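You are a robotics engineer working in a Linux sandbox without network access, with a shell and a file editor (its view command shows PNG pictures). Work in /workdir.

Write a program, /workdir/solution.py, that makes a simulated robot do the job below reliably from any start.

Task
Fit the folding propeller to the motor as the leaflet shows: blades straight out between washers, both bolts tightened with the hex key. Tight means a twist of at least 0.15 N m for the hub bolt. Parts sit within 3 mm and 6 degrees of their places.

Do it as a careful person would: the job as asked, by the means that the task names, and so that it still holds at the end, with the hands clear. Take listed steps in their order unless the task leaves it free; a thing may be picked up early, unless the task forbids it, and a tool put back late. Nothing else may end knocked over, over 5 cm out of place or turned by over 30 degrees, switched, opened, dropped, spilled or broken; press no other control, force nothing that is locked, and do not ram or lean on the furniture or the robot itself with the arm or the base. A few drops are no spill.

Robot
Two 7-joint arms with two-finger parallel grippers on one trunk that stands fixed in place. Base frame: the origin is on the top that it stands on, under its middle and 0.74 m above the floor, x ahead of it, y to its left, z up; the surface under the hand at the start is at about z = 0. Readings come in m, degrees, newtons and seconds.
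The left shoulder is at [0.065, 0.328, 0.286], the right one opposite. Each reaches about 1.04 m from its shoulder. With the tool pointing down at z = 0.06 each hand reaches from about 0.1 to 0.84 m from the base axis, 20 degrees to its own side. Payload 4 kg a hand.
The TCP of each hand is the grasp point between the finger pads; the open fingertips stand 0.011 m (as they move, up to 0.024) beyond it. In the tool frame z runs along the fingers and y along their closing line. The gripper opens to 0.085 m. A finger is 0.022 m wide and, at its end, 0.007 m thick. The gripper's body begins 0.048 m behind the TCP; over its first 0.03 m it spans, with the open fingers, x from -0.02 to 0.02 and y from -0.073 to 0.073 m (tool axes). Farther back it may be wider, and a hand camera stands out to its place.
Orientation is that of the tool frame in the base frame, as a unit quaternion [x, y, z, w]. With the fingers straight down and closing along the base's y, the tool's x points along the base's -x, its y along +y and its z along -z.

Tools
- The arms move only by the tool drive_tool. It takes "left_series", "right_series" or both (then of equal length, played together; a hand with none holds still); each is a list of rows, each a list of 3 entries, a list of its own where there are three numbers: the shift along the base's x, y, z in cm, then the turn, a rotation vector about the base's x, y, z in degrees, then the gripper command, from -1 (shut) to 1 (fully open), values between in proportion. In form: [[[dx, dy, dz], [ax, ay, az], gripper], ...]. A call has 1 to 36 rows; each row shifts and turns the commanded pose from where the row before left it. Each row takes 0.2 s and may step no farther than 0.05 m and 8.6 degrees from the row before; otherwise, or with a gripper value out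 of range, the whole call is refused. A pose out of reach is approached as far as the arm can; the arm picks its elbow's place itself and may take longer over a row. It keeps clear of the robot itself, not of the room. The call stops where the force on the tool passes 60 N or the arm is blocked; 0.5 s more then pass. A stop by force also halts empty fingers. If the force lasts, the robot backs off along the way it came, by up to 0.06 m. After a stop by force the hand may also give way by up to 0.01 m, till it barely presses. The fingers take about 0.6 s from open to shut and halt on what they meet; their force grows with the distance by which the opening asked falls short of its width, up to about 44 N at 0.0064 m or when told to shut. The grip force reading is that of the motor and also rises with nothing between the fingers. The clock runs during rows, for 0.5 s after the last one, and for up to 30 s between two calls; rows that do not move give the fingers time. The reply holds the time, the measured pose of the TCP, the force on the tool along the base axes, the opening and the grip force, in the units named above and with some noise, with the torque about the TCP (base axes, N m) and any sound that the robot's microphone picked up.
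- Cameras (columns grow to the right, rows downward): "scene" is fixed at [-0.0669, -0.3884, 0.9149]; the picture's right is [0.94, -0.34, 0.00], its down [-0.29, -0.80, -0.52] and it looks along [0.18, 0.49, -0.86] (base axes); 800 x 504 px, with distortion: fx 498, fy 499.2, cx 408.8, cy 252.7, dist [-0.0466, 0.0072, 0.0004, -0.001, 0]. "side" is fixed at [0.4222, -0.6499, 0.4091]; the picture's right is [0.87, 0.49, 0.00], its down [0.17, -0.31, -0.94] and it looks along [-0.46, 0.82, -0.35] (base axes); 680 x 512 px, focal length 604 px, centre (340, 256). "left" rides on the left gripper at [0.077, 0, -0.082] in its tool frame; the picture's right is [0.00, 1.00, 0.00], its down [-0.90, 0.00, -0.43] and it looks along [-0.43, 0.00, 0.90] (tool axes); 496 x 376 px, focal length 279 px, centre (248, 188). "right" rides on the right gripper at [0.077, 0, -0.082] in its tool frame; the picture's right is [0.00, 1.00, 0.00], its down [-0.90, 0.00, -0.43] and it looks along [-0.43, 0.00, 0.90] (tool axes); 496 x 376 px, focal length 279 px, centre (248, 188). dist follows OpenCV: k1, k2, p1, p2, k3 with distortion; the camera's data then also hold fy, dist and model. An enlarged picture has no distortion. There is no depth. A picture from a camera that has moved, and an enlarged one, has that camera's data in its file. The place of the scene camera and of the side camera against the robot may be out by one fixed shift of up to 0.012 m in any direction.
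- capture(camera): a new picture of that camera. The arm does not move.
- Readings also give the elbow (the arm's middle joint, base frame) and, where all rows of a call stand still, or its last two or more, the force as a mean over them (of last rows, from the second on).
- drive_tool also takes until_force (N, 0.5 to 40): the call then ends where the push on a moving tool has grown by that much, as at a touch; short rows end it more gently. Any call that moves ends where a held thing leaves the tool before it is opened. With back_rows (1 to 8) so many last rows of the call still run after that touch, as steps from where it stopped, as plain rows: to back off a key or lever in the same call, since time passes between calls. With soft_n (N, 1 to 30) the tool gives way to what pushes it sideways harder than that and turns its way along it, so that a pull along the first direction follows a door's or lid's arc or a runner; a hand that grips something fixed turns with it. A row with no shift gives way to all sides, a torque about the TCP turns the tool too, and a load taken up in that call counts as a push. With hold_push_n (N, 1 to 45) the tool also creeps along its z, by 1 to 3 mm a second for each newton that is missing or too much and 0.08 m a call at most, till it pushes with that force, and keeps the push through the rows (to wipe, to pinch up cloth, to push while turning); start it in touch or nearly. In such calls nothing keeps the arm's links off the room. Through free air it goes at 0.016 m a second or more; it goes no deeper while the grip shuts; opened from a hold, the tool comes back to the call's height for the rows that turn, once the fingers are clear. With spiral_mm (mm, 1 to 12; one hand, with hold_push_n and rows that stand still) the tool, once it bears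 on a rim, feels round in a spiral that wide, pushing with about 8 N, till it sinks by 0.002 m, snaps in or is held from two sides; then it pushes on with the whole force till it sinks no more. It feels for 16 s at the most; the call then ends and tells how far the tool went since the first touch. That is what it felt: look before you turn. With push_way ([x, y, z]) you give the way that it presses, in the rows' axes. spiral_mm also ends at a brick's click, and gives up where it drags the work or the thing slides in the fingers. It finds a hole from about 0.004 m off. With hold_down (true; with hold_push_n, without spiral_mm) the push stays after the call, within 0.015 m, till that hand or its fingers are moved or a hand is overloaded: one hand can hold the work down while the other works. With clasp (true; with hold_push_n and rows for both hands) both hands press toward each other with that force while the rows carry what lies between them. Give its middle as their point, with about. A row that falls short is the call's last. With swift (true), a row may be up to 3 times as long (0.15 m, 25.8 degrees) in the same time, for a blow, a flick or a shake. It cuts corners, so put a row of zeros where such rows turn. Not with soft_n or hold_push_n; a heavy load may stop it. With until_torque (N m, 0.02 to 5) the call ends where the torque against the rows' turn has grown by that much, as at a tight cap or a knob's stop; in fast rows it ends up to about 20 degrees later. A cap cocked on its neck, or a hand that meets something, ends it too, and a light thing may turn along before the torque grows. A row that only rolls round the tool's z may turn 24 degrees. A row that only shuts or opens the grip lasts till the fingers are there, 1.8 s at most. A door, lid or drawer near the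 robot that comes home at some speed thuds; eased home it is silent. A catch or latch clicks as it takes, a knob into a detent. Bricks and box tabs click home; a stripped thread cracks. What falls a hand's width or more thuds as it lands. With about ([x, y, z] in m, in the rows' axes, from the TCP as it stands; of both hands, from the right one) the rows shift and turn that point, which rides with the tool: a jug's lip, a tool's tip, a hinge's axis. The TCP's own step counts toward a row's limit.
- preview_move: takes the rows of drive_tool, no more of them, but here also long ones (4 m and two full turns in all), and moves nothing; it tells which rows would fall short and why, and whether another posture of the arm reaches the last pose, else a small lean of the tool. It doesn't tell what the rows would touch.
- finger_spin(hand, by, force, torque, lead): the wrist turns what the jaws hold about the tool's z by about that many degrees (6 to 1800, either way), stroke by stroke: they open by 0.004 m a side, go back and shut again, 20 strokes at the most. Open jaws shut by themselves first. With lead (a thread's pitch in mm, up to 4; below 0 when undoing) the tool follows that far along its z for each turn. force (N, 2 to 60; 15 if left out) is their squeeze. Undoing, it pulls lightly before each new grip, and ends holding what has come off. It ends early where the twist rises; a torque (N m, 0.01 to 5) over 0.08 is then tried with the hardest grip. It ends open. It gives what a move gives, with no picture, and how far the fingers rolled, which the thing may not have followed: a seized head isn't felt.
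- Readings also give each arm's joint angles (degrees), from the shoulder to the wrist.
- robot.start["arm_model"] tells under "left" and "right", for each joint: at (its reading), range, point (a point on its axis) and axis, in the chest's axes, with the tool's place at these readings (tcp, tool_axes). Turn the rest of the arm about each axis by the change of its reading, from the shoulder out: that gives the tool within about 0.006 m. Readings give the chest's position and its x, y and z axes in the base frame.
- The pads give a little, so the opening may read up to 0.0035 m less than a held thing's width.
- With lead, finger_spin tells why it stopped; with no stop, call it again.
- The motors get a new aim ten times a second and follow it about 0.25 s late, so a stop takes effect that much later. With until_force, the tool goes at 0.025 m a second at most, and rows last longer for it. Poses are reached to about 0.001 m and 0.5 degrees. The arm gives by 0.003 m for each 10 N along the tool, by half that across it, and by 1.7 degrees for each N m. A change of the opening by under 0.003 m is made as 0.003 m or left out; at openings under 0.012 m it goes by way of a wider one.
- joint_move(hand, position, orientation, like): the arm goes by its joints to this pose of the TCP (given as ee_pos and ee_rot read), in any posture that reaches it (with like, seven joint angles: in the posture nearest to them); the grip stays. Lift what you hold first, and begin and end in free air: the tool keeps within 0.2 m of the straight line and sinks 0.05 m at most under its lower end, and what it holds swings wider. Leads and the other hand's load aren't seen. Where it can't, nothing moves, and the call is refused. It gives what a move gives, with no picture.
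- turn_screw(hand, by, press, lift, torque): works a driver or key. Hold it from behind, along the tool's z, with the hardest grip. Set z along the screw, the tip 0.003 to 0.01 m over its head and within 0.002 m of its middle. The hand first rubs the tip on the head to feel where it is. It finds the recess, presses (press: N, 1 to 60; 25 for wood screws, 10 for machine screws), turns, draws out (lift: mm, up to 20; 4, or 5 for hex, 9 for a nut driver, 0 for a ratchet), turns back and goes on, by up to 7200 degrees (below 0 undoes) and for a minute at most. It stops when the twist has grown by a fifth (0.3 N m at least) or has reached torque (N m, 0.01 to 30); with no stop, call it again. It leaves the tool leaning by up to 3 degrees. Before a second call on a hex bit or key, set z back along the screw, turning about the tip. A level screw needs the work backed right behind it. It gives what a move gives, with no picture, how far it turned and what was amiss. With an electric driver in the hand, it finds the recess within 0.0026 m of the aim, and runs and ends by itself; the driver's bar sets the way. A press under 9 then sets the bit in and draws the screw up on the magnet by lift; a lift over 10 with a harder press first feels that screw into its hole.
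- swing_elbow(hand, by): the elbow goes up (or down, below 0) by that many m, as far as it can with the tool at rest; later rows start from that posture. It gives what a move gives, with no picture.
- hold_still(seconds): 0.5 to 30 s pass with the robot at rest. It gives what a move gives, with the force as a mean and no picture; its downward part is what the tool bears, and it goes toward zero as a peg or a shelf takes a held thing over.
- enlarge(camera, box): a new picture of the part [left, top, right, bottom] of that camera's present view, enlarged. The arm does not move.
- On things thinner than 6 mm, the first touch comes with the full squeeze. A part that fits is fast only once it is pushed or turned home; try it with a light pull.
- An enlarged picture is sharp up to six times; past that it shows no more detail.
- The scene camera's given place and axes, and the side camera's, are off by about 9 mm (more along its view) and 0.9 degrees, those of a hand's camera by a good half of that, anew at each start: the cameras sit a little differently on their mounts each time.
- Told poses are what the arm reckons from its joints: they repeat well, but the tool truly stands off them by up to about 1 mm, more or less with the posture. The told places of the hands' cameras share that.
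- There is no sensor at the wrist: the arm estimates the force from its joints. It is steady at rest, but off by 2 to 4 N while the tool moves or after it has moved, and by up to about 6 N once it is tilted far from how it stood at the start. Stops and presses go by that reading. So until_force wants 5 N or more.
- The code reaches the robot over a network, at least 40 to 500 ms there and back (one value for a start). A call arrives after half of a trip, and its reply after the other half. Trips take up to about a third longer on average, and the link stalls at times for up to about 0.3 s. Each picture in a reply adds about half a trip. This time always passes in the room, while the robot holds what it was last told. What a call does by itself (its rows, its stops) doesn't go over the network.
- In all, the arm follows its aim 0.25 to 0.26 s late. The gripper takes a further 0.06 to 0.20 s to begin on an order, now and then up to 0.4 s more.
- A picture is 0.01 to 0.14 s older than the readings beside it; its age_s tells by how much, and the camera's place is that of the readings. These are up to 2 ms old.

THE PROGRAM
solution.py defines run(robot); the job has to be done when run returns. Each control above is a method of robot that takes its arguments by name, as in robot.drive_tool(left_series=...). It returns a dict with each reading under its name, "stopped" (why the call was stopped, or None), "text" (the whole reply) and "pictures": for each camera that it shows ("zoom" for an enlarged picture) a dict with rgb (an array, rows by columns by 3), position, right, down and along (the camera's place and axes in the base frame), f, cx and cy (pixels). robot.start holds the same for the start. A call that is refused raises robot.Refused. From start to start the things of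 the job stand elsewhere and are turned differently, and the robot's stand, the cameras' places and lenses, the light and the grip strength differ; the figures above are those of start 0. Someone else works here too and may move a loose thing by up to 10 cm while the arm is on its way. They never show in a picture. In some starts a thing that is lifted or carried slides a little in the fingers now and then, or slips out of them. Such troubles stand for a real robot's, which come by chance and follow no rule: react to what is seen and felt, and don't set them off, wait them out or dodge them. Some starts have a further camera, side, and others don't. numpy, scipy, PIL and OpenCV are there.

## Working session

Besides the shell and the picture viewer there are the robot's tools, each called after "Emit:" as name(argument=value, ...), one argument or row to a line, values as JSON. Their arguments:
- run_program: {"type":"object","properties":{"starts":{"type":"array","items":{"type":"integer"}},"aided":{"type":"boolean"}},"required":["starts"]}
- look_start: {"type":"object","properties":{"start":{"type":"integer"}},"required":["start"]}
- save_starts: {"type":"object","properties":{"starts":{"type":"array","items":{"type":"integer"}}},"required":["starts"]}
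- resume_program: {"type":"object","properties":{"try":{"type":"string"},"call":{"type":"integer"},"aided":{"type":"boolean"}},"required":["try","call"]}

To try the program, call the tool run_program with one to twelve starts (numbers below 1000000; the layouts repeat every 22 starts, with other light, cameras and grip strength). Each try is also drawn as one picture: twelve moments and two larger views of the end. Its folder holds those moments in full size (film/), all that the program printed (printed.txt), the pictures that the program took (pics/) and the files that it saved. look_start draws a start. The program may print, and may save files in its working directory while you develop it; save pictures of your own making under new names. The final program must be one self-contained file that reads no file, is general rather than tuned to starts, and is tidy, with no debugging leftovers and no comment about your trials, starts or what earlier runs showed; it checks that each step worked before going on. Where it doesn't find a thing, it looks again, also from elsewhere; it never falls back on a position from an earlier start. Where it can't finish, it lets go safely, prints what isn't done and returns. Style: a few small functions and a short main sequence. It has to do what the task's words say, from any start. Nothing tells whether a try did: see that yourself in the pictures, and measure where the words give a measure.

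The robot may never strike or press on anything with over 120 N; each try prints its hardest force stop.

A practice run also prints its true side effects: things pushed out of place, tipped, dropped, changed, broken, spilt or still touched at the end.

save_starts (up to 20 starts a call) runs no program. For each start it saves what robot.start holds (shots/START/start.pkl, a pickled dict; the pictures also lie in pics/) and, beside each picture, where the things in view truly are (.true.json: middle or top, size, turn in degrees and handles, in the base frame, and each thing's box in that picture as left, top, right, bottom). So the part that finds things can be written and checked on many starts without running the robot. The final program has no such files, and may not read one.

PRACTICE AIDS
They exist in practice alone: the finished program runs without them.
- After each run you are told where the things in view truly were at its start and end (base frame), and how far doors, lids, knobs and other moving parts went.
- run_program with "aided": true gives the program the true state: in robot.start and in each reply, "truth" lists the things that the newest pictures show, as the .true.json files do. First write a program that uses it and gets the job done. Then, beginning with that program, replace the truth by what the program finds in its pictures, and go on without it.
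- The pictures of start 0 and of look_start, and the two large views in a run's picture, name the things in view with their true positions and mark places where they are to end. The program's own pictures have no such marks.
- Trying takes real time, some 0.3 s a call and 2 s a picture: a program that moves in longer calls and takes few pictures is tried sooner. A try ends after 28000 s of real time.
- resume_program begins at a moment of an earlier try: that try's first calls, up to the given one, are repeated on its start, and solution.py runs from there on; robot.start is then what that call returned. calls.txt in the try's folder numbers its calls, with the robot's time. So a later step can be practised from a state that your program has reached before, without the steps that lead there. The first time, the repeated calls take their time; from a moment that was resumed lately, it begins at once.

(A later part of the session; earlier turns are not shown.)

View /tmp/a.png

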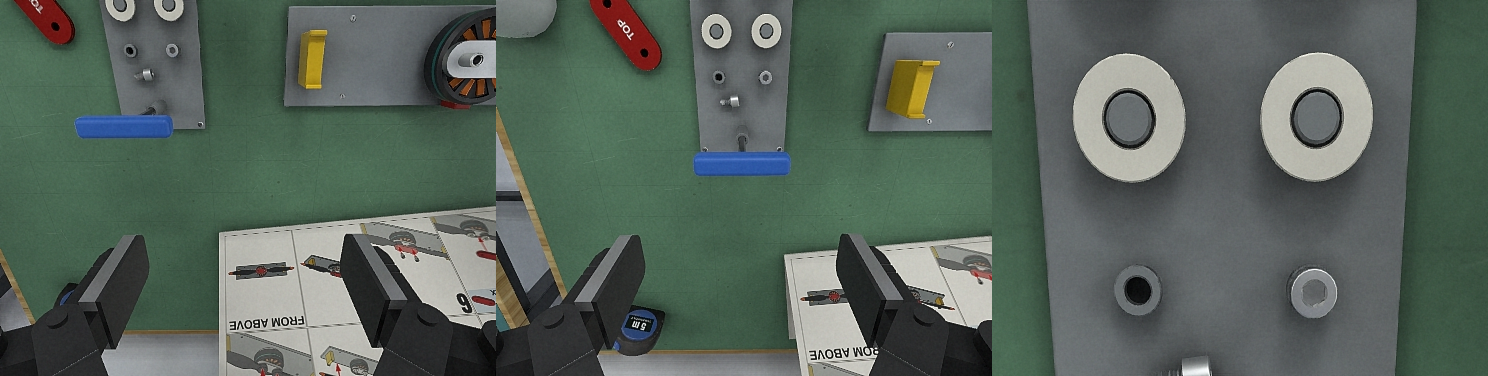

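```bash
cd /workdir; cat > dev/lib.py <<'E'
import numpy as np, cv2, json, glob, pickle, os
from scipy.spatial.transform import Rotation as Rot
DOWN=np.diag([-1.,1,-1])
def rz(a): return Rot.from_euler('z',a,degrees=True).as_matrix()
def ry(a): return Rot.from_euler('y',a,degrees=True).as_matrix()
def rx(a): return Rot.from_euler('x',a,degrees=True).as_matrix()
def tool(yaw,tilt=0):
    """yaw 0: camera on the -x side. tilt>0 raises the camera side."""
    return rz(yaw)@ry(tilt)@DOWN
class H:
    def __init__(s,robot,side):
        s.r=robot; s.side=side; s.st=robot.start; s.grip=1
    def upd(s,r):
        if s.side+'_ee_pos' in r: s.st=r
        if r['stopped']: print('STOPPED',r['stopped'])
        return r
    @property
    def p(s): return np.array(s.st[s.side+'_ee_pos'])
    @property
    def R(s): return Rot.from_quat(s.st[s.side+'_ee_rot']).as_matrix()
    @property
    def q(s): return np.array(s.st[s.side+'_joint angles'])
    @property
    def gap(s): return s.st[s.side+'_finger_gap']
    @property
    def F(s): return np.array(s.st[s.side+'_ft_force'])
    def go(s,p,R=None,grip=None,step=0.03,**k):
        if grip is not None: s.grip=grip
        d=np.array(p)-s.p
        w=np.zeros(3) if R is None else Rot.from_matrix(R@s.R.T).as_rotvec(degrees=True)
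        n=int(max(np.linalg.norm(d)/step,np.linalg.norm(w)/8,0))+1
        rows=[[list(d*100/n),list(w/n),s.grip]]*n
        for i in range(0,n,36):
            r=s.upd(s.r.drive_tool(**{s.side+'_series':rows[i:i+36]},**k))
        return r
    def jaw(s,g):
        s.grip=g
        return s.upd(s.r.drive_tool(**{s.side+'_series':[[[0,0,0],[0,0,0],g]]}))
    def jm(s,p,R,like=None):
        k={} if like is None else {'like':list(map(float,like))}
        return s.upd(s.r.joint_move(hand=s.side,position=list(map(float,p)),orientation=list(Rot.from_matrix(R).as_quat()),**k))
    def zoom(s,P,radius,cam=None):
        pic=s.r.capture(camera=cam or s.side)['pictures'][cam or s.side]
        return zoom(s.r,cam or s.side,pic,P,radius)
def proj(pic,P):
    d=np.asarray(P)-np.array(pic['position'])
    z=d@np.array(pic['along']); x=d@np.array(pic['right'])/z; y=d@np.array(pic['down'])/z
    if 'dist' in pic:
        k1,k2,p1,p2,k3=pic['dist']; r2=x*x+y*y; k=1+k1*r2+k2*r2*r2+k3*r2**3
        x,y=x*k+2*p1*x*y+p2*(r2+2*x*x), y*k+p1*(r2+2*y*y)+2*p2*x*y
    return np.stack([pic['f']*x+pic['cx'],pic.get('fy',pic['f'])*y+pic['cy']],-1)
def zoom(robot,cam,pic,P,radius):
    u,v=proj(pic,P); z=(np.array(P)-pic['position'])@pic['along']; h=radius*pic['f']/z
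    Hh,W=pic['rgb'].shape[:2]; w=h*W/Hh
    u=np.clip(u,w,W-w); v=np.clip(v,h,Hh-h)
    return robot.enlarge(camera=cam,box=[max(0,float(u-w)),max(0,float(v-h)),min(W,float(u+w)),min(Hh,float(v+h))])['pictures']['zoom']
def load(path):
    p=json.load(open(path[:-4]+'.json')); p={k:(np.array(v) if isinstance(v,list) else v) for k,v in p.items()}
    p['rgb']=cv2.imread(path)[...,::-1].copy(); return p
def ray(pic,u,v):
    return np.array(pic['along'])+(u-pic['cx'])/pic['f']*np.array(pic['right'])+(v-pic['cy'])/pic['f']*np.array(pic['down'])
def onz(pic,u,v,z):
    d=ray(pic,u,v); return np.array(pic['position'])+d*(z-pic['position'][2])/d[2]
def last(): return sorted(glob.glob('/workdir/runs/*'),key=lambda s:int(os.path.basename(s).split('_')[0]))[-1]
def mont(ims,cols,out='/tmp/a.png',size=None):
    ims=[cv2.imread(i) if isinstance(i,str) else i for i in ims]
    size=size or (ims[0].shape[1],ims[0].shape[0])
    ims=[cv2.resize(i,size,interpolation=cv2.INTER_AREA) for i in ims]
    while len(ims)%cols: ims.append(np.zeros_like(ims[0]))
    cv2.imwrite(out,np.vstack([np.hstack(ims[i:i+cols]) for i in range(0,len(ims),cols)]))
E
cat > solution.py <<'E'
import sys; sys.path.insert(0,'/workdir/dev')
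from lib import *
def run(robot):
    L,R=H(robot,'left'),H(robot,'right')
    L.jm([0.3,0.68,0.35],tool(0))
    M=np.array([0.178,0.25,0.06])
    R.go([0.25,0.05,0.3],tool(0))
    R.go([0.25,0.2,0.2],tool(60))
    R.go([0.2,0.26,0.17],tool(90,20))
    print(R.st['text'])
    R.zoom(M,0.05)
    pic=robot.capture(camera='side')['pictures']['side']
    zoom(robot,'side',pic,R.p+[0,0,0.1],0.15)
    pic=robot.capture(camera='scene')['pictures']['scene']
    zoom(robot,'scene',pic,R.p+[0,0,0.1],0.15)
E
```

```text
(no output)
```

Emit:
run_program(
  starts=[0],
  aided=true,
)

```text
start 0: the program ran to its end; ended at 23 s after 10 calls; force stops 0; side effects: none; picture: runs/007_start0/film.png
truly, at the start (base frame, m): propeller blade middle [0.197, 0.548, 0.007], turned 4.0 degrees; nylon washer middle [0.055, -0.075, 0.016], turned -90.0 degrees; nylon washer middle [0.102, -0.075, 0.016], turned -90.0 degrees; propeller blade middle [0.192, 0.681, 0.007], turned 6.0 degrees; nylon washer middle [0.055, -0.125, 0.016], turned -90.0 degrees; nylon washer middle [0.102, -0.125, 0.016], turned -90.0 degrees; clamp plate middle [0.099, -0.218, 0.004], turned -146.0 degrees; hub bolt middle [0.145, -0.075, 0.015], turned -90.0 degrees; hub bolt middle [0.171, -0.114, 0.012], turned -83.0 degrees; t-handle hex key middle [0.205, -0.1, 0.066], turned -90.0 degrees; leaflet middle [0.467, 0.18, 0.133], turned -84.0 degrees; tape measure middle [0.52, -0.27, 0.033], turned -107.0 degrees
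truly, at the end (base frame, m): propeller blade middle [0.197, 0.548, 0.007], turned 4.0 degrees; nylon washer middle [0.055, -0.075, 0.016], turned -90.0 degrees; nylon washer middle [0.102, -0.075, 0.016], turned -90.0 degrees; propeller blade middle [0.192, 0.681, 0.007], turned 6.0 degrees; nylon washer middle [0.055, -0.125, 0.016], turned -90.0 degrees; nylon washer middle [0.102, -0.125, 0.016], turned -90.0 degrees; clamp plate middle [0.099, -0.218, 0.004], turned -146.0 degrees; hub bolt middle [0.145, -0.075, 0.015], turned -90.0 degrees; hub bolt middle [0.171, -0.114, 0.012], turned -83.0 degrees; leaflet middle [0.467, 0.18, 0.133], turned -84.0 degrees; t-handle hex key middle [0.205, -0.1, 0.066], turned -90.0 degrees; washer carton middle [0.545, 0.755, 0.035], turned -86.0 degrees
time: 19.4
left_ee_pos: [0.3003, 0.6798, 0.3499]
left_ee_rot: [0.001, 1.0, 0.001, 0.0]
left_ft_force: [0.0, 0.2, -0.7]
left_moment: [0.01, -0.08, 0.18]
left_finger_gap: 0.0853
left_grasp_force: 0.1
left_joint angles: [-22.8, 18.1, 46.6, 81.8, -13.0, 85.6, -110.9]
left_elbow: [0.182, 0.3889, 0.6838]
right_ee_pos: [0.2096, 0.249, 0.1754]
right_ee_rot: [-0.662, 0.736, -0.097, -0.102]
right_ft_force: [0.3, -0.9, 0.0]
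right_moment: [0.09, -0.02, 0.02]
right_finger_gap: 0.0853
right_grasp_force: 0.1
right_joint angles: [67.5, 66.1, -45.2, 30.3, 39.6, 107.6, 175.3]
right_elbow: [0.213, 0.021, 0.4611]
right hand out of reach, approached as far as the arm can: row 5 (row 5: the arm would meet the other arm; short by 0.016 m and 7.0 degrees)
right joints allow a turn about the tool's z of: [60.0, 0.0]
chest position: [0.0, -0.0004, 0.2857]
chest axes: [[1.0, 0.0, 0.0], [0.0, 1.0, 0.0], [0.0, 0.0, 1.0]]
```

```bash
cd /workdir/dev; python3 -c "
from lib import *
f=sorted(glob.glob(last()+'/pics/*.png'))[4:]
print(f); mont(f,3,size=(600,450))"
```

```text
['/workdir/runs/007_start0/pics/007_right.png', '/workdir/runs/007_start0/pics/008_zoom.png', '/workdir/runs/007_start0/pics/009_side.png', '/workdir/runs/007_start0/pics/010_zoom.png', '/workdir/runs/007_start0/pics/011_scene.png', '/workdir/runs/007_start0/pics/012_zoom.png']
```

View /tmp/a.png

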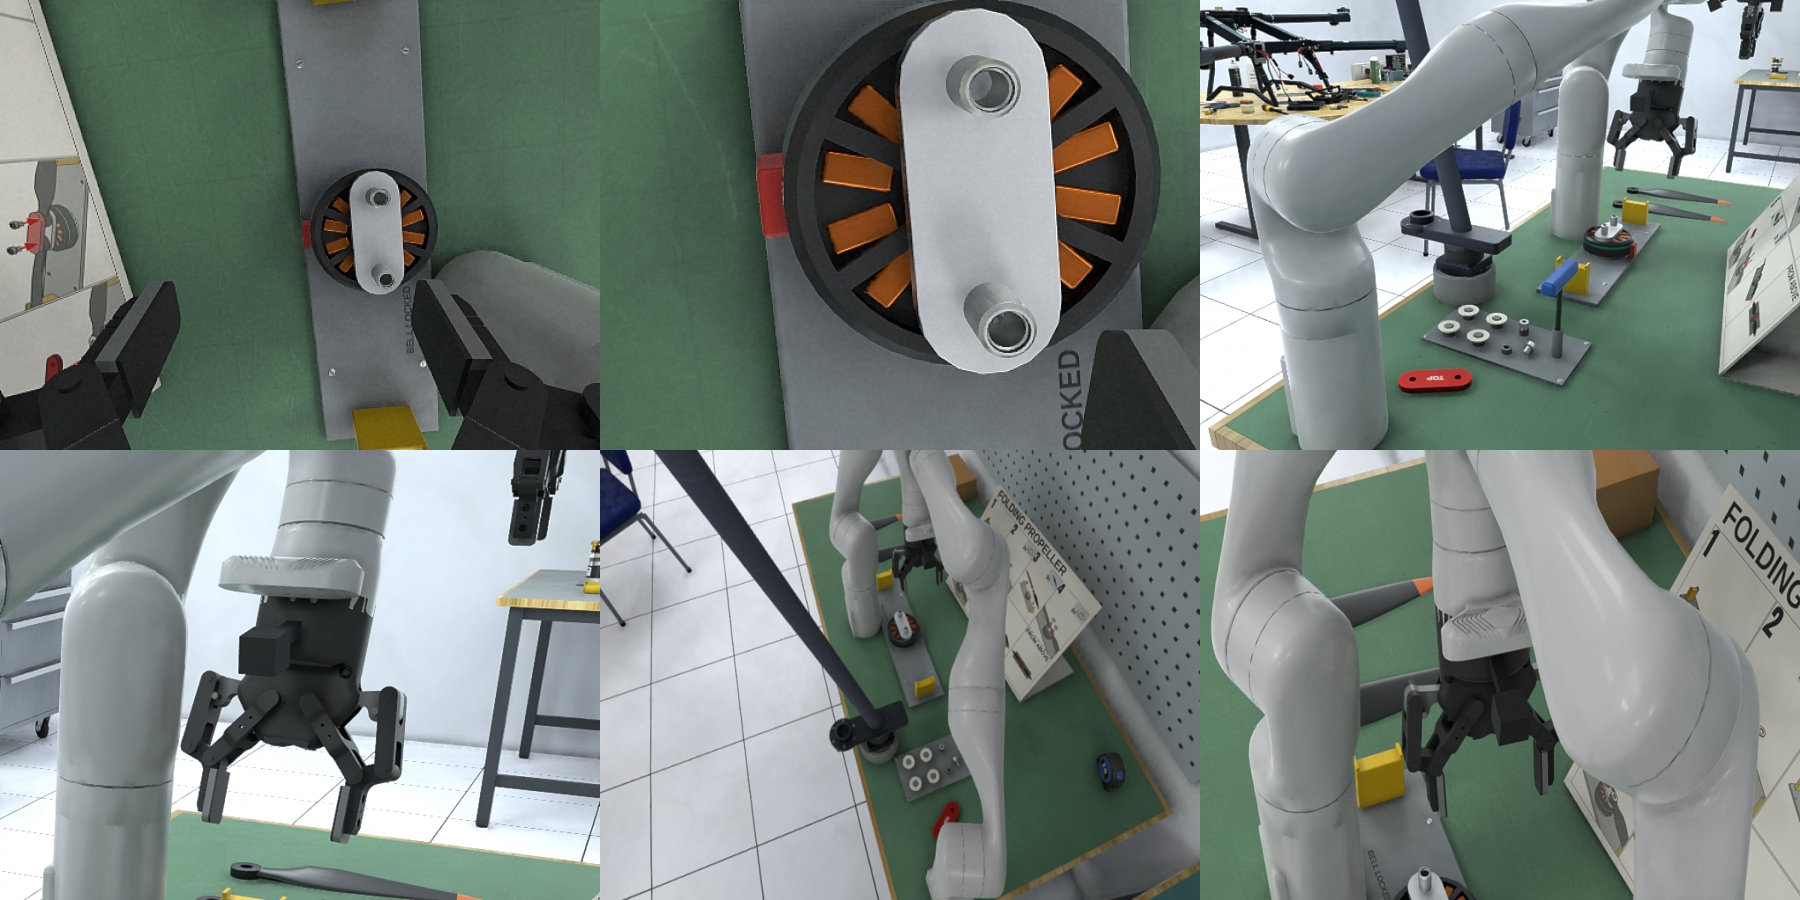

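```bash
cd /workdir; cat > solution.py <<'E'
import sys; sys.path.insert(0,'/workdir/dev')
from lib import *
LOG=[]
def run(robot):
    L,R=H(robot,'left'),H(robot,'right')
    def Z(h,P,rad,tag):
        z=h.zoom(P,rad); LOG.append(dict(tag=tag,side=h.side,pic=z,p=h.p,R=h.R,q=h.q,gap=h.gap))
    def JM(h,p,Rr):
        try: h.jm(p,Rr); h.upd(robot.hold_still(seconds=0.5)); return True
        except robot.Refused as e: print('refused',p,e); return False
    def view(h,P,d,yaw,tilt,rad,tag):
        Rr=tool(yaw,tilt)
        c=np.array(P)-d*Rr@np.array([-0.3,0,0.954])
        p=c-Rr@np.array([0.077,0,-0.082])
        if JM(h,p,Rr): Z(h,P,rad,tag)
    view(L,[0.197,0.56,0.005],0.33,0,20,0.14,'blade')
    view(L,[0.197,0.6,0.005],0.33,90,20,0.14,'blade')
    view(L,[0.09,0.54,0.005],0.18,90,25,0.03,'root')
    view(L,[0.12,0.68,0.005],0.18,90,-10,0.05,'root')
    view(L,[0.2,0.68,0.005],0.2,90,-20,0.09,'root')
    view(L,[0.09,0.67,0.005],0.18,180,20,0.05,'root')
    JM(L,[0.1,0.85,0.35],tool(90))
    W=[0.102,-0.1,0.016]
    for yaw,tilt in ((0,10),(0,30),(45,25),(90,25),(-45,25),(180,-20),(135,-10)):
        view(R,W,0.26,yaw,tilt,0.05,'tray')
    JM(R,[0.3,-0.1,0.25],tool(0))
    JM(R,[0.33,-0.1,0.1],tool(0))
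    for g in (1,0.5,0,-0.5,-1):
        R.jaw(g); R.upd(robot.hold_still(seconds=0.5)); Z(R,R.p,0.045 if g>0 else 0.025,'finger')
    R.jaw(1)
    JM(R,[0.33,-0.05,0.25],tool(0))
    M=np.array([0.178,0.25,0.06])
    for yaw,tilt in ((0,20),(90,-20),(135,-25),(180,-10),(-90,20),(-45,20)):
        view(R,M,0.2,yaw,tilt,0.05,'motor')
    pickle.dump(LOG,open('log.pkl','wb'))
E
```

```text
(no output)
```

Emit:
run_program(
  starts=[0],
  aided=true,
)

```text
start 0: the program ran to its end; ended at 184 s after 105 calls; force stops 0; side effects: none; picture: runs/008_start0/film.png
truly, at the start (base frame, m): propeller blade middle [0.197, 0.548, 0.007], turned 4.0 degrees; nylon washer middle [0.055, -0.075, 0.016], turned -90.0 degrees; nylon washer middle [0.102, -0.075, 0.016], turned -90.0 degrees; propeller blade middle [0.192, 0.681, 0.007], turned 6.0 degrees; nylon washer middle [0.055, -0.125, 0.016], turned -90.0 degrees; nylon washer middle [0.102, -0.125, 0.016], turned -90.0 degrees; clamp plate middle [0.099, -0.218, 0.004], turned -146.0 degrees; hub bolt middle [0.145, -0.075, 0.015], turned -90.0 degrees; hub bolt middle [0.171, -0.114, 0.012], turned -83.0 degrees; t-handle hex key middle [0.205, -0.1, 0.066], turned -90.0 degrees; leaflet middle [0.467, 0.18, 0.133], turned -84.0 degrees; tape measure middle [0.52, -0.27, 0.033], turned -107.0 degrees
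truly, at the end (base frame, m): propeller blade middle [0.197, 0.548, 0.007], turned 4.0 degrees; nylon washer middle [0.055, -0.075, 0.016], turned -90.0 degrees; nylon washer middle [0.102, -0.075, 0.016], turned -90.0 degrees; propeller blade middle [0.192, 0.681, 0.007], turned 6.0 degrees; nylon washer middle [0.055, -0.125, 0.016], turned -90.0 degrees; nylon washer middle [0.102, -0.125, 0.016], turned -90.0 degrees; clamp plate middle [0.099, -0.218, 0.004], turned -146.0 degrees; hub bolt middle [0.145, -0.075, 0.015], turned -90.0 degrees; hub bolt middle [0.171, -0.114, 0.012], turned -83.0 degrees; leaflet middle [0.467, 0.18, 0.133], turned -84.0 degrees; t-handle hex key middle [0.205, -0.1, 0.066], turned -90.0 degrees
```

```bash
cd /workdir/dev; python3 -c "
from lib import *
L=pickle.load(open(last()+'/log.pkl','rb'))
print([(i,l['tag']) for i,l in enumerate(L)]); mont([l['pic']['rgb'][...,::-1] for l in L],5,size=(380,288))"
```

```text
[(0, 'blade'), (1, 'blade'), (2, 'root'), (3, 'root'), (4, 'root'), (5, 'root'), (6, 'tray'), (7, 'tray'), (8, 'tray'), (9, 'tray'), (10, 'tray'), (11, 'tray'), (12, 'tray'), (13, 'finger'), (14, 'finger'), (15, 'finger'), (16, 'finger'), (17, 'finger'), (18, 'motor'), (19, 'motor'), (20, 'motor'), (21, 'motor'), (22, 'motor'), (23, 'motor')]
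```

View /tmp/a.png

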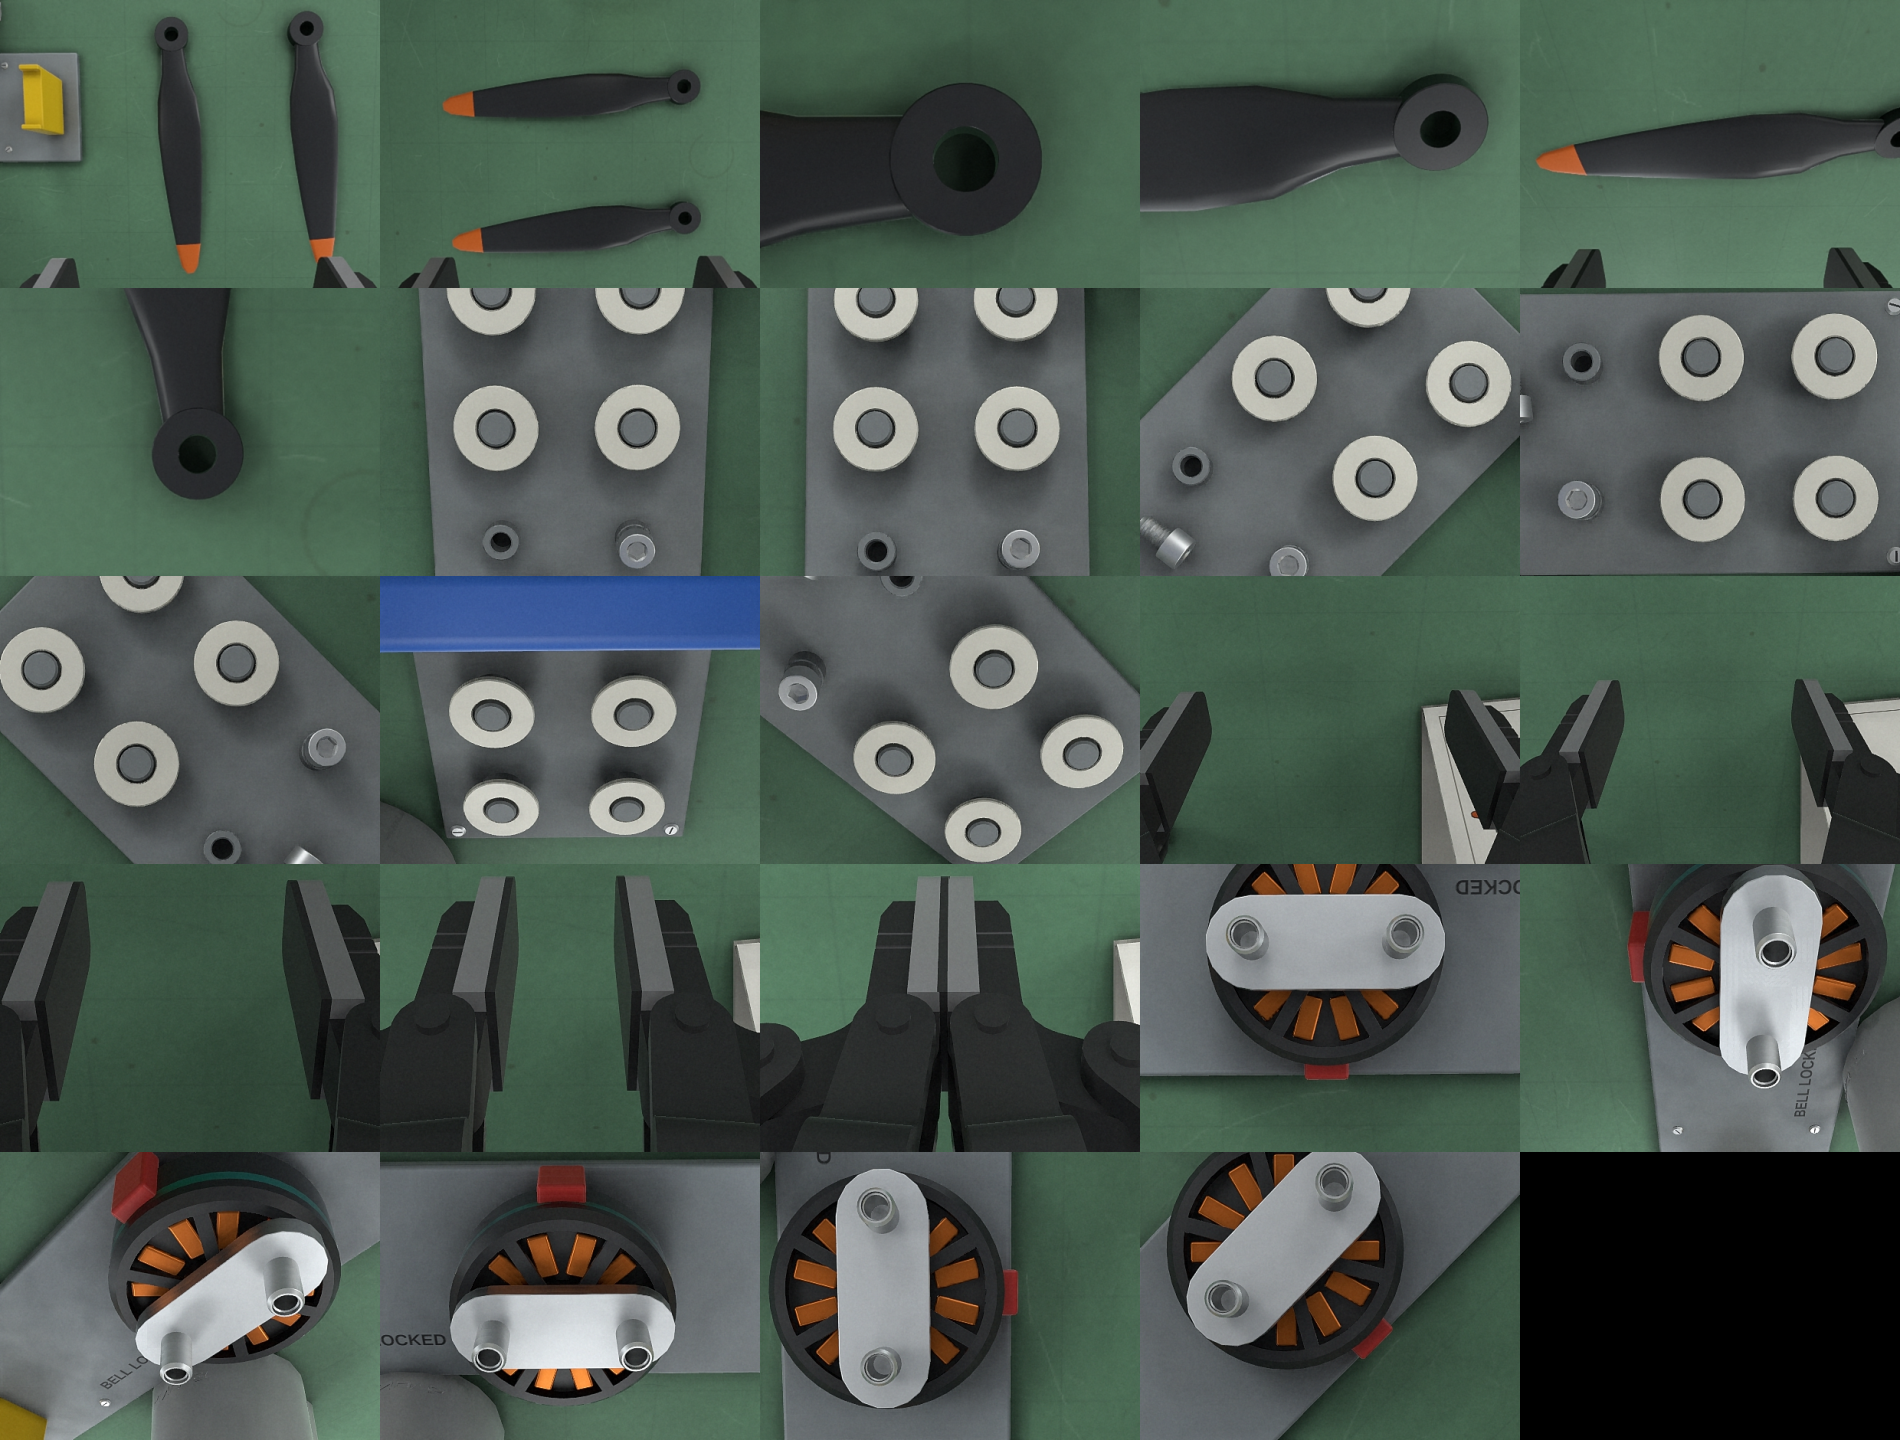

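```bash
cd /workdir/dev; cat > fit.py <<'E'
from lib import *
from scipy.optimize import least_squares
from scipy.ndimage import gaussian_filter1d
CAMP=np.array([0.077,0,-0.082])
def corrected(l,c):
    """c: shift (tool axes) and rotvec (tool axes)"""
    pic=dict(l['pic']); R=l['R']; D=R@Rot.from_rotvec(c[3:]).as_matrix()@R.T
    pic['position']=pic['position']+R@c[:3]
    for k in ('right','down','along'): pic[k]=D@pic[k]
    return pic
def circ(c,r,n=48,a0=0,a1=360):
    a=np.radians(np.linspace(a0,a1,n,endpoint=False)); 
    return np.array(c)+r*np.c_[np.cos(a),np.sin(a),0*a], np.c_[np.cos(a),np.sin(a),0*a]
def line(a,b,N,n=12):
    t=np.linspace(.08,.92,n)[:,None]; return np.array(a)*(1-t)+np.array(b)*t, np.tile(N,(n,1)).astype(float)
def find(pic,P,N,rng,pol=0,T=None):
    uv=proj(pic,P); T=np.cross([0,0,1],N) if T is None else T
    t=proj(pic,P+1e-4*T)-uv; n=np.c_[t[:,1],-t[:,0]]; n/=np.linalg.norm(n,axis=1)[:,None]
    n*=np.sign(((proj(pic,P+1e-4*N)-uv)*n).sum(1))[:,None]
    s=np.arange(-rng-2,rng+2.01,.5); img=cv2.GaussianBlur(pic['rgb'].astype(np.float32),(0,0),0.8)
    xy=(uv[:,None]+s[None,:,None]*n[:,None]-0.5).astype(np.float32)
    pr=cv2.remap(img,xy[...,0],xy[...,1],cv2.INTER_LINEAR,borderMode=cv2.BORDER_REPLICATE)
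    g=gaussian_filter1d(pr,1.5,axis=1,order=1)
    g=np.linalg.norm(g,axis=2) if pol==0 else -pol*g.sum(2)/1.7
    g[:,:3]=g[:,-3:]=0
    k=g.argmax(1).clip(1,len(s)-2); i=np.arange(len(k)); a,b,c=g[i,k-1],g[i,k],g[i,k+1]
    d=s[k]+0.25*(a-c)/np.minimum(a-2*b+c,-1e-6)
    h,w=img.shape[:2]; ok=(uv[:,0]>rng)&(uv[:,0]<w-rng)&(uv[:,1]>rng)&(uv[:,1]<h-rng)&(b>1.5)
    return uv+d[:,None]*n,n,ok
def solve(model,x0,rngs,prior=None,scale=1e-3):
    """model(x)-> list of (pic,P,N,pol[,T])"""
    x=np.array(x0,float)
    for rng in rngs:
        obs=[find(m[0],m[1],m[2],rng,*m[3:]) for m in model(x)]
        def res(x):
            r=[((proj(m[0],m[1])-o[0])*o[1]).sum(1)[o[2]] for m,o in zip(model(x),obs)]
            return np.concatenate(r+([] if prior is None else [(x-x0)/prior]))
        s=least_squares(res,x,loss='cauchy',f_scale=max(0.5,rng/6),x_scale=scale); x=s.x
    return x,s.fun
def draw(items,up=1):
    out={}
    for m in items:
        key=id(m[0]['rgb'])
        im=out.setdefault(key,cv2.resize(m[0]['rgb'][...,::-1],None,fx=up,fy=up,interpolation=cv2.INTER_CUBIC))
        for u,v in proj(m[0],m[1])*up: cv2.circle(im,(int((u-.5)*16),int((v-.5)*16)),16,(0,0,255),-1,cv2.LINE_AA,4)
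    return list(out.values())
E
cat > c1.py <<'E'
from fit import *
np.set_printoptions(precision=2,suppress=True,linewidth=150)
L=pickle.load(open('../runs/008_start0/log.pkl','rb'))
V=[l for l in L if l['tag']=='tray']
W=np.array([[.055,-.075,0],[.055,-.125,0],[.102,-.075,0],[.102,-.125,0]])
def model(x):
    out=[]
    for l in V:
        pic=corrected(l,x[:6])
        for w in W:
            w=w+[x[6]+(x[11] if w[0]>.1 else 0),x[7],x[8]]
            P,N=circ(w,x[9]); k=(N@(pic['position']-w))<0.02
            out.append((pic,P,N*1,1))
            P,N=circ(w,x[10]); out.append((pic,P,-N,1))
    return out
x0=np.r_[np.zeros(8),.0175,.015,.0068,0]
def outer(x): return model(x)[::2]
x,r=solve(outer,x0,[30,20,10],prior=np.r_[[.01]*3,[.02]*3,[.01]*6])
x,r=solve(model,x,[5,3],prior=np.r_[[.01]*3,[.02]*3,[.01]*6])
print(x*1000,np.degrees(x[3:6]),np.median(abs(r)))
np.save('cal8.npy',x[:6])
mont(draw(model(x)),4)
E
python3 c1.py
```

```text
[ 0.37  2.59 -5.49  0.21 -2.17  7.06  0.54  0.67 17.06 14.94  7.06 -0.07] [ 0.01 -0.12  0.4 ] 0.4623700660193719
```

View /tmp/a.png

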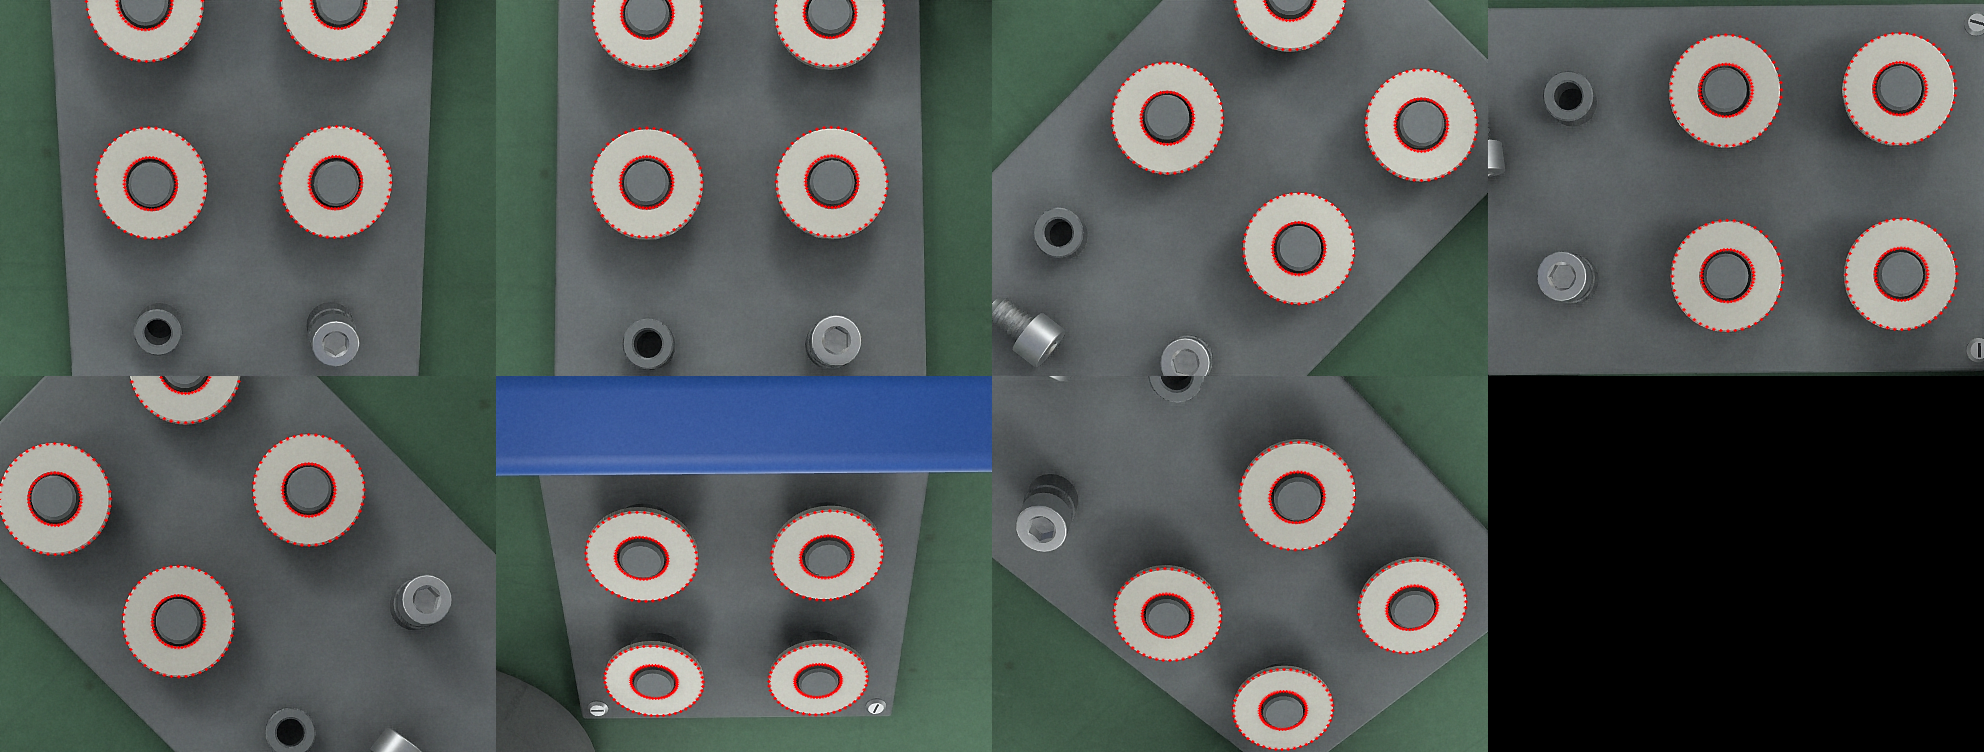

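```bash
cd /workdir/dev; cat > c2.py <<'E'
from fit import *
np.set_printoptions(precision=2,suppress=True,linewidth=150)
L=pickle.load(open('../runs/008_start0/log.pkl','rb'))
c=np.load('cal8.npy')
V=[corrected(l,c) for l in L if l['tag']=='motor']
def tri(obs):
    A=np.zeros((3,3));b=np.zeros(3)
    for pic,u,v in obs:
        d=ray(pic,u,v);d/=np.linalg.norm(d);M=np.eye(3)-np.outer(d,d);A+=M;b+=M@pic['position']
    return np.linalg.solve(A,b)
k=496/380
a=tri([(V[0],(1245-1140)*k,(932-864)*k),(V[3],(636-380)*k,(1355-1152)*k),(V[1],(1776-1520)*k,(949-864)*k)])
b=tri([(V[0],(1405-1140)*k,(930-864)*k),(V[3],(490-380)*k,(1355-1152)*k),(V[1],(1765-1520)*k,(1074-864)*k)])
print(a*1000,b*1000)
m=(a+b)/2; yaw=np.arctan2(*(b-a)[1::-1])
def model(x,pins=True):
    out=[]; R=rz(np.degrees(x[2])); o=np.array([x[0],x[1],0])
    for pic in V:
        for s in (1,-1):
            P,N=circ([s*x[4],0,x[3]],x[5],16,-90+(s<0)*180,90+(s<0)*180); out.append((pic,o+P@R.T,N@R.T,1))
            P,N=line([-x[4],s*x[5],x[3]],[x[4],s*x[5],x[3]],[0,s,0]); out.append((pic,o+P@R.T,N@R.T,1))
            if pins:
                P,N=circ([s*x[6],0,x[7]],x[8],24); out.append((pic,o+P@R.T,N@R.T,-1))
    return out
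x0=np.array([m[0],m[1],yaw,m[2]-.019,.025,.016,.026,m[2],.0045])
x,r=solve(lambda x:model(x,False),x0,[20,10,5],prior=.01)
x,r=solve(model,x,[5,3,2],prior=.01)
print(x*1000,np.degrees(x[2]),np.median(abs(r)))
d=draw(model(x),2)
mont([d[i][150:650,150:850] for i in (0,1,2,3)],2)
E
python3 c2.py
```

```text
[154.73 223.6   66.98] [154.81 277.83  67.11]
[ 155.4   250.66 1568.65   51.84   26.88   16.96   26.98   68.6     4.02] 89.87730104916635 0.5750139308067291
```

View /tmp/a.png

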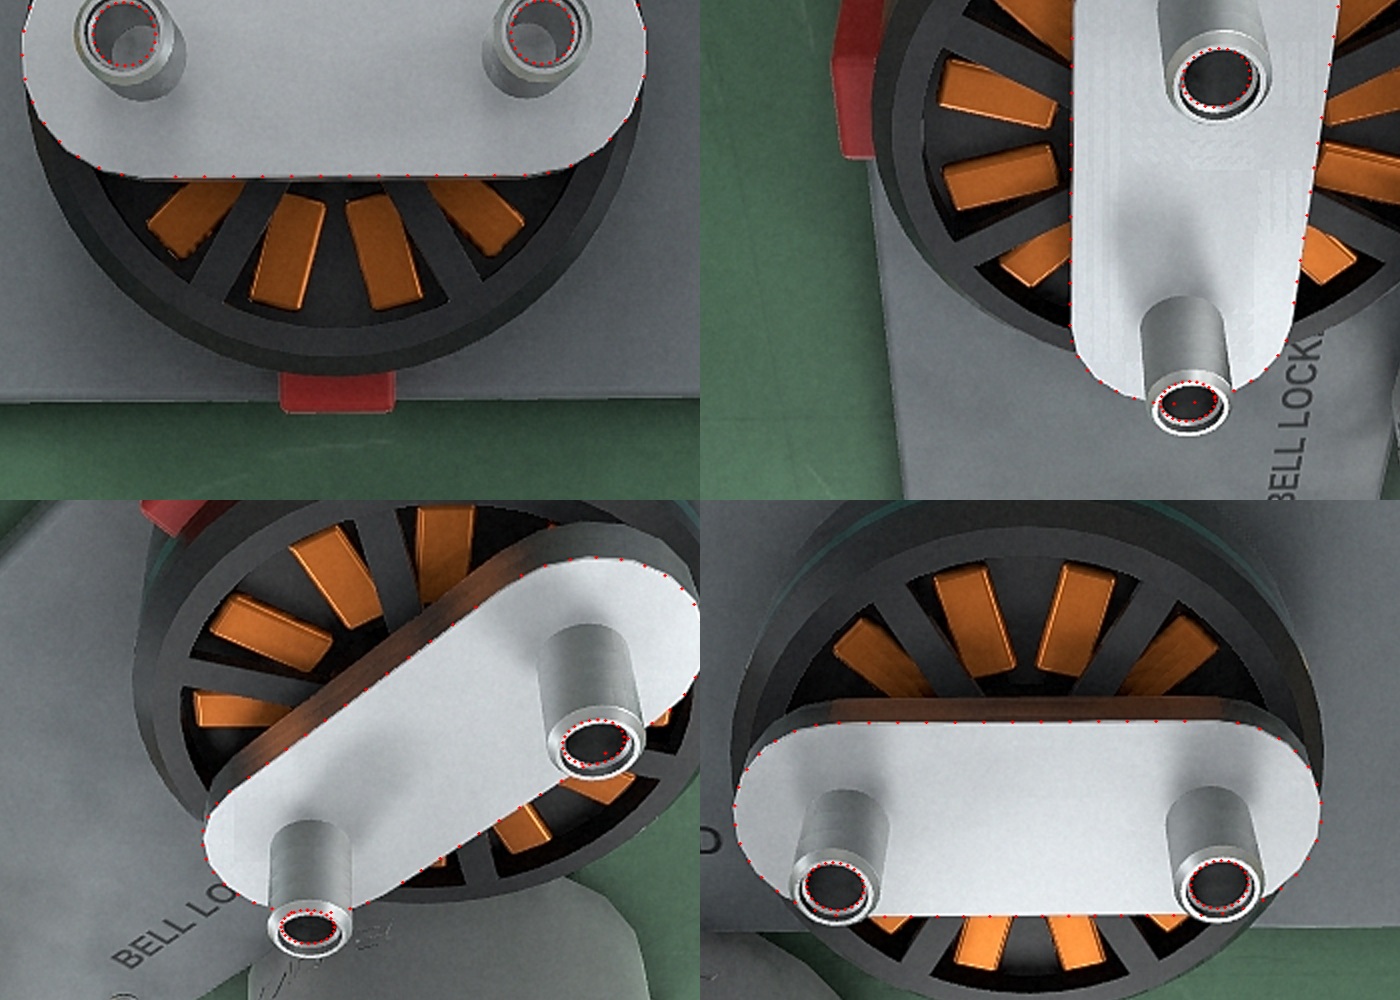

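```bash
cd /workdir/dev; cat > c3.py <<'E'
from fit import *
np.set_printoptions(precision=2,suppress=True,linewidth=150)
L=pickle.load(open('../runs/008_start0/log.pkl','rb'))
c=np.load('cal8.npy')
F=[l for l in L if l['tag']=='finger']
ims=[]
for l in F[2::2]:
    pic=corrected(l,c); print(l['gap'])
    # rectify onto the plane x=+0.011
    ys=np.arange(-35,35,.1)/1000; zs=np.arange(30,-25,-.1)/1000
    Y,Z=np.meshgrid(ys,zs); P=np.stack([0*Y+.011,Y,Z],-1)@l['R'].T+l['p']
    uv=(proj(pic,P)-.5).astype(np.float32)
    im=cv2.remap(pic['rgb'][...,::-1],uv[...,0],uv[...,1],cv2.INTER_CUBIC)
    im=np.clip(im*2.0,0,255).astype(np.uint8)
    for k in range(0,700,50): im[:8,k]=(0,255,255); cv2.putText(im,str(k//10-35),(k-8,22),0,.4,(0,255,255))
    for k in range(0,550,50): im[k,:8]=(0,255,255); cv2.putText(im,str(30-k//10),(10,k+4),0,.4,(0,255,255))
    ims.append(im)
mont(ims,2)
E
python3 c3.py
```

```text
0.0424
0.0
```

View /tmp/a.png

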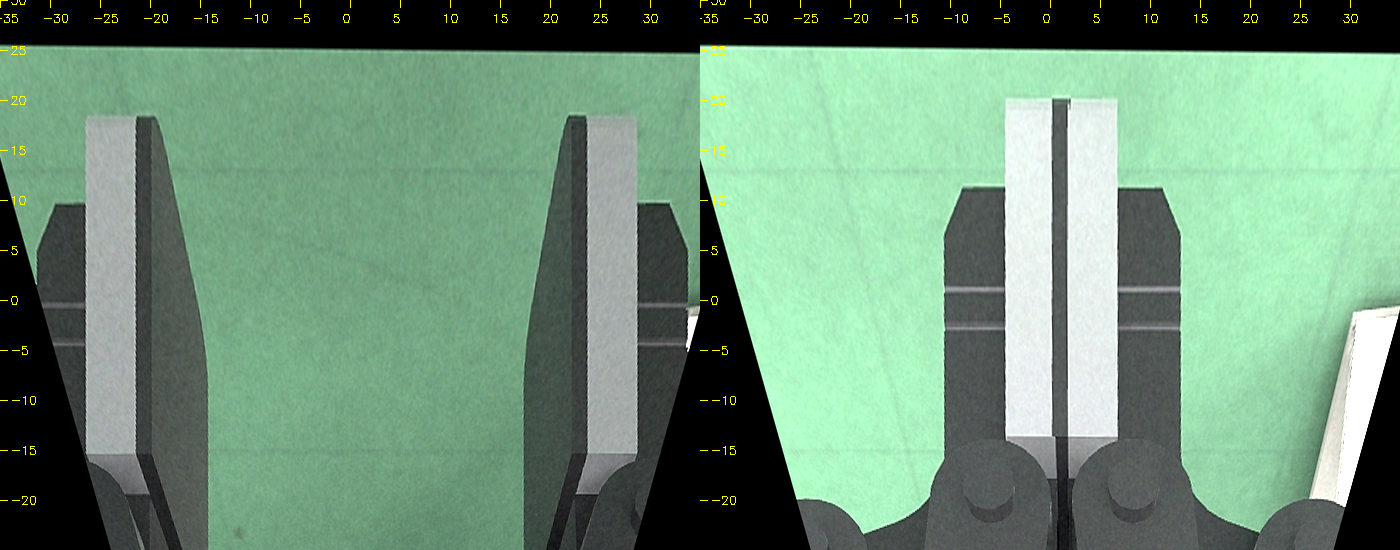

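```bash
cd /workdir/dev; cat > c4.py <<'E'
from fit import *
np.set_printoptions(precision=2,suppress=True,linewidth=150)
def strips(l,pic,gap,tip,w0=.0014,w1=.0064,ln=.0338,dy=0):
    out=[];R=l['R'];p=l['p']
    def add(a,b,N,n):
        P,N=line(a,b,N,n); T=np.tile(np.subtract(b,a)/np.linalg.norm(np.subtract(b,a)),(n,1))
        out.append((pic,(P+[0,dy,0])@R.T+p,N@R.T,0,T@R.T))
    for s in (1,-1):
        a,b=s*(gap/2+w0),s*(gap/2+w1)
        add([.011,a,tip],[.011,a,tip-ln],[0,-s,0],14)
        add([.011,b,tip-.009],[.011,b,tip-ln],[0,s,0],10)
        add([.011,a,tip],[.011,b,tip],[0,0,1],6)
        add([.011,a,tip-ln],[.011,b,tip-ln],[0,0,-1],6)
    return out
if __name__=='__main__':
    L=pickle.load(open('../runs/008_start0/log.pkl','rb'))
    c=np.load('cal8.npy')
    F=[l for l in L if l['tag']=='finger']
    for l,t0 in zip(F,(.0065,.014,.0184,.0203,.0202)):
        pic=corrected(l,c)
        m=lambda x:strips(l,pic,l['gap'],*x)
        x,r=solve(m,[t0,.0014,.0064,.0338,.0011],[6,4,2])
        print(l['gap'],x*1000,np.median(abs(r)))
E
python3 c4.py
cd ..; cat > solution.py <<'E'
import sys; sys.path.insert(0,'/workdir/dev')
from lib import *
LOG=[]
def run(robot):
    L,R=H(robot,'left'),H(robot,'right')
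    def Z(h,P,rad,tag):
        z=h.zoom(P,rad); LOG.append(dict(tag=tag,side=h.side,pic=z,p=h.p,R=h.R,q=h.q,gap=h.gap))
    def JM(h,p,Rr):
        try: h.jm(p,Rr); h.upd(robot.hold_still(seconds=0.5)); return True
        except robot.Refused as e: print('refused',p,e); return False
    def view(h,P,d,yaw,tilt,rad,tag):
        Rr=tool(yaw,tilt)
        c=np.array(P)-d*Rr@np.array([-0.3,0,0.954])
        p=c-Rr@np.array([0.077,0,-0.082])
        if JM(h,p,Rr): Z(h,P,rad,tag)
    JM(L,[0.42,0.6,0.15],tool(0))
    for g in (0.5,0,-0.5):
        L.jaw(g); L.upd(robot.hold_still(seconds=0.5)); Z(L,L.p,0.035,'finger')
    for h,p in ((L,[0.42,0.6,0.04]),(R,[0.36,-0.15,0.04])):
        h.go([p[0],p[1],0.25]); h.go(p)
        for g in (-1,-0.3,1):
            h.jaw(g); h.upd(robot.hold_still(seconds=0.5)); F0=h.F
            h.go(h.p-[0,0,0.04],step=0.002,until_force=5); h.upd(robot.hold_still(seconds=0.5))
            print(h.side,g,h.gap,h.p,h.F-F0)
            h.go(p)
        h.go([p[0],p[1],0.25])
    JM(L,[0.1,0.85,0.35],tool(90))
    for yaw,tilt in ((0,25),(90,20),(-45,0)):
        view(R,[0.11,-0.21,0.005],0.22,yaw,tilt,0.05,'plate')
    for yaw,tilt in ((0,25),(90,-10),(-60,-10)):
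        view(R,[0.16,-0.1,0.01],0.26,yaw,tilt,0.035,'bolt')
    for yaw,tilt in ((0,20),(180,-20),(90,-25)):
        view(R,[0.205,-0.1,0.08],0.25,yaw,tilt,0.07,'key')
    for yaw,tilt in ((0,20),(90,-20),(180,-20)):
        view(R,[0.155,0.06,0.04],0.2,yaw,tilt,0.04,'rest')
    pickle.dump(LOG,open('log.pkl','wb'))
E
```

```text
0.0853 [ 7.26  1.36  6.39 33.83  1.19] 0.05789493051117636
0.0645 [14.18  1.26  6.28 33.8   1.1 ] 0.07712499161890393
0.0424 [18.47  1.38  6.38 33.79  1.11] 0.05545052157946094
0.0213 [20.22  1.49  6.49 33.77  1.1 ] 0.06841679986658446
0.0 [20.18  0.79  5.75 33.8   0.94] 0.10615830810882287
```

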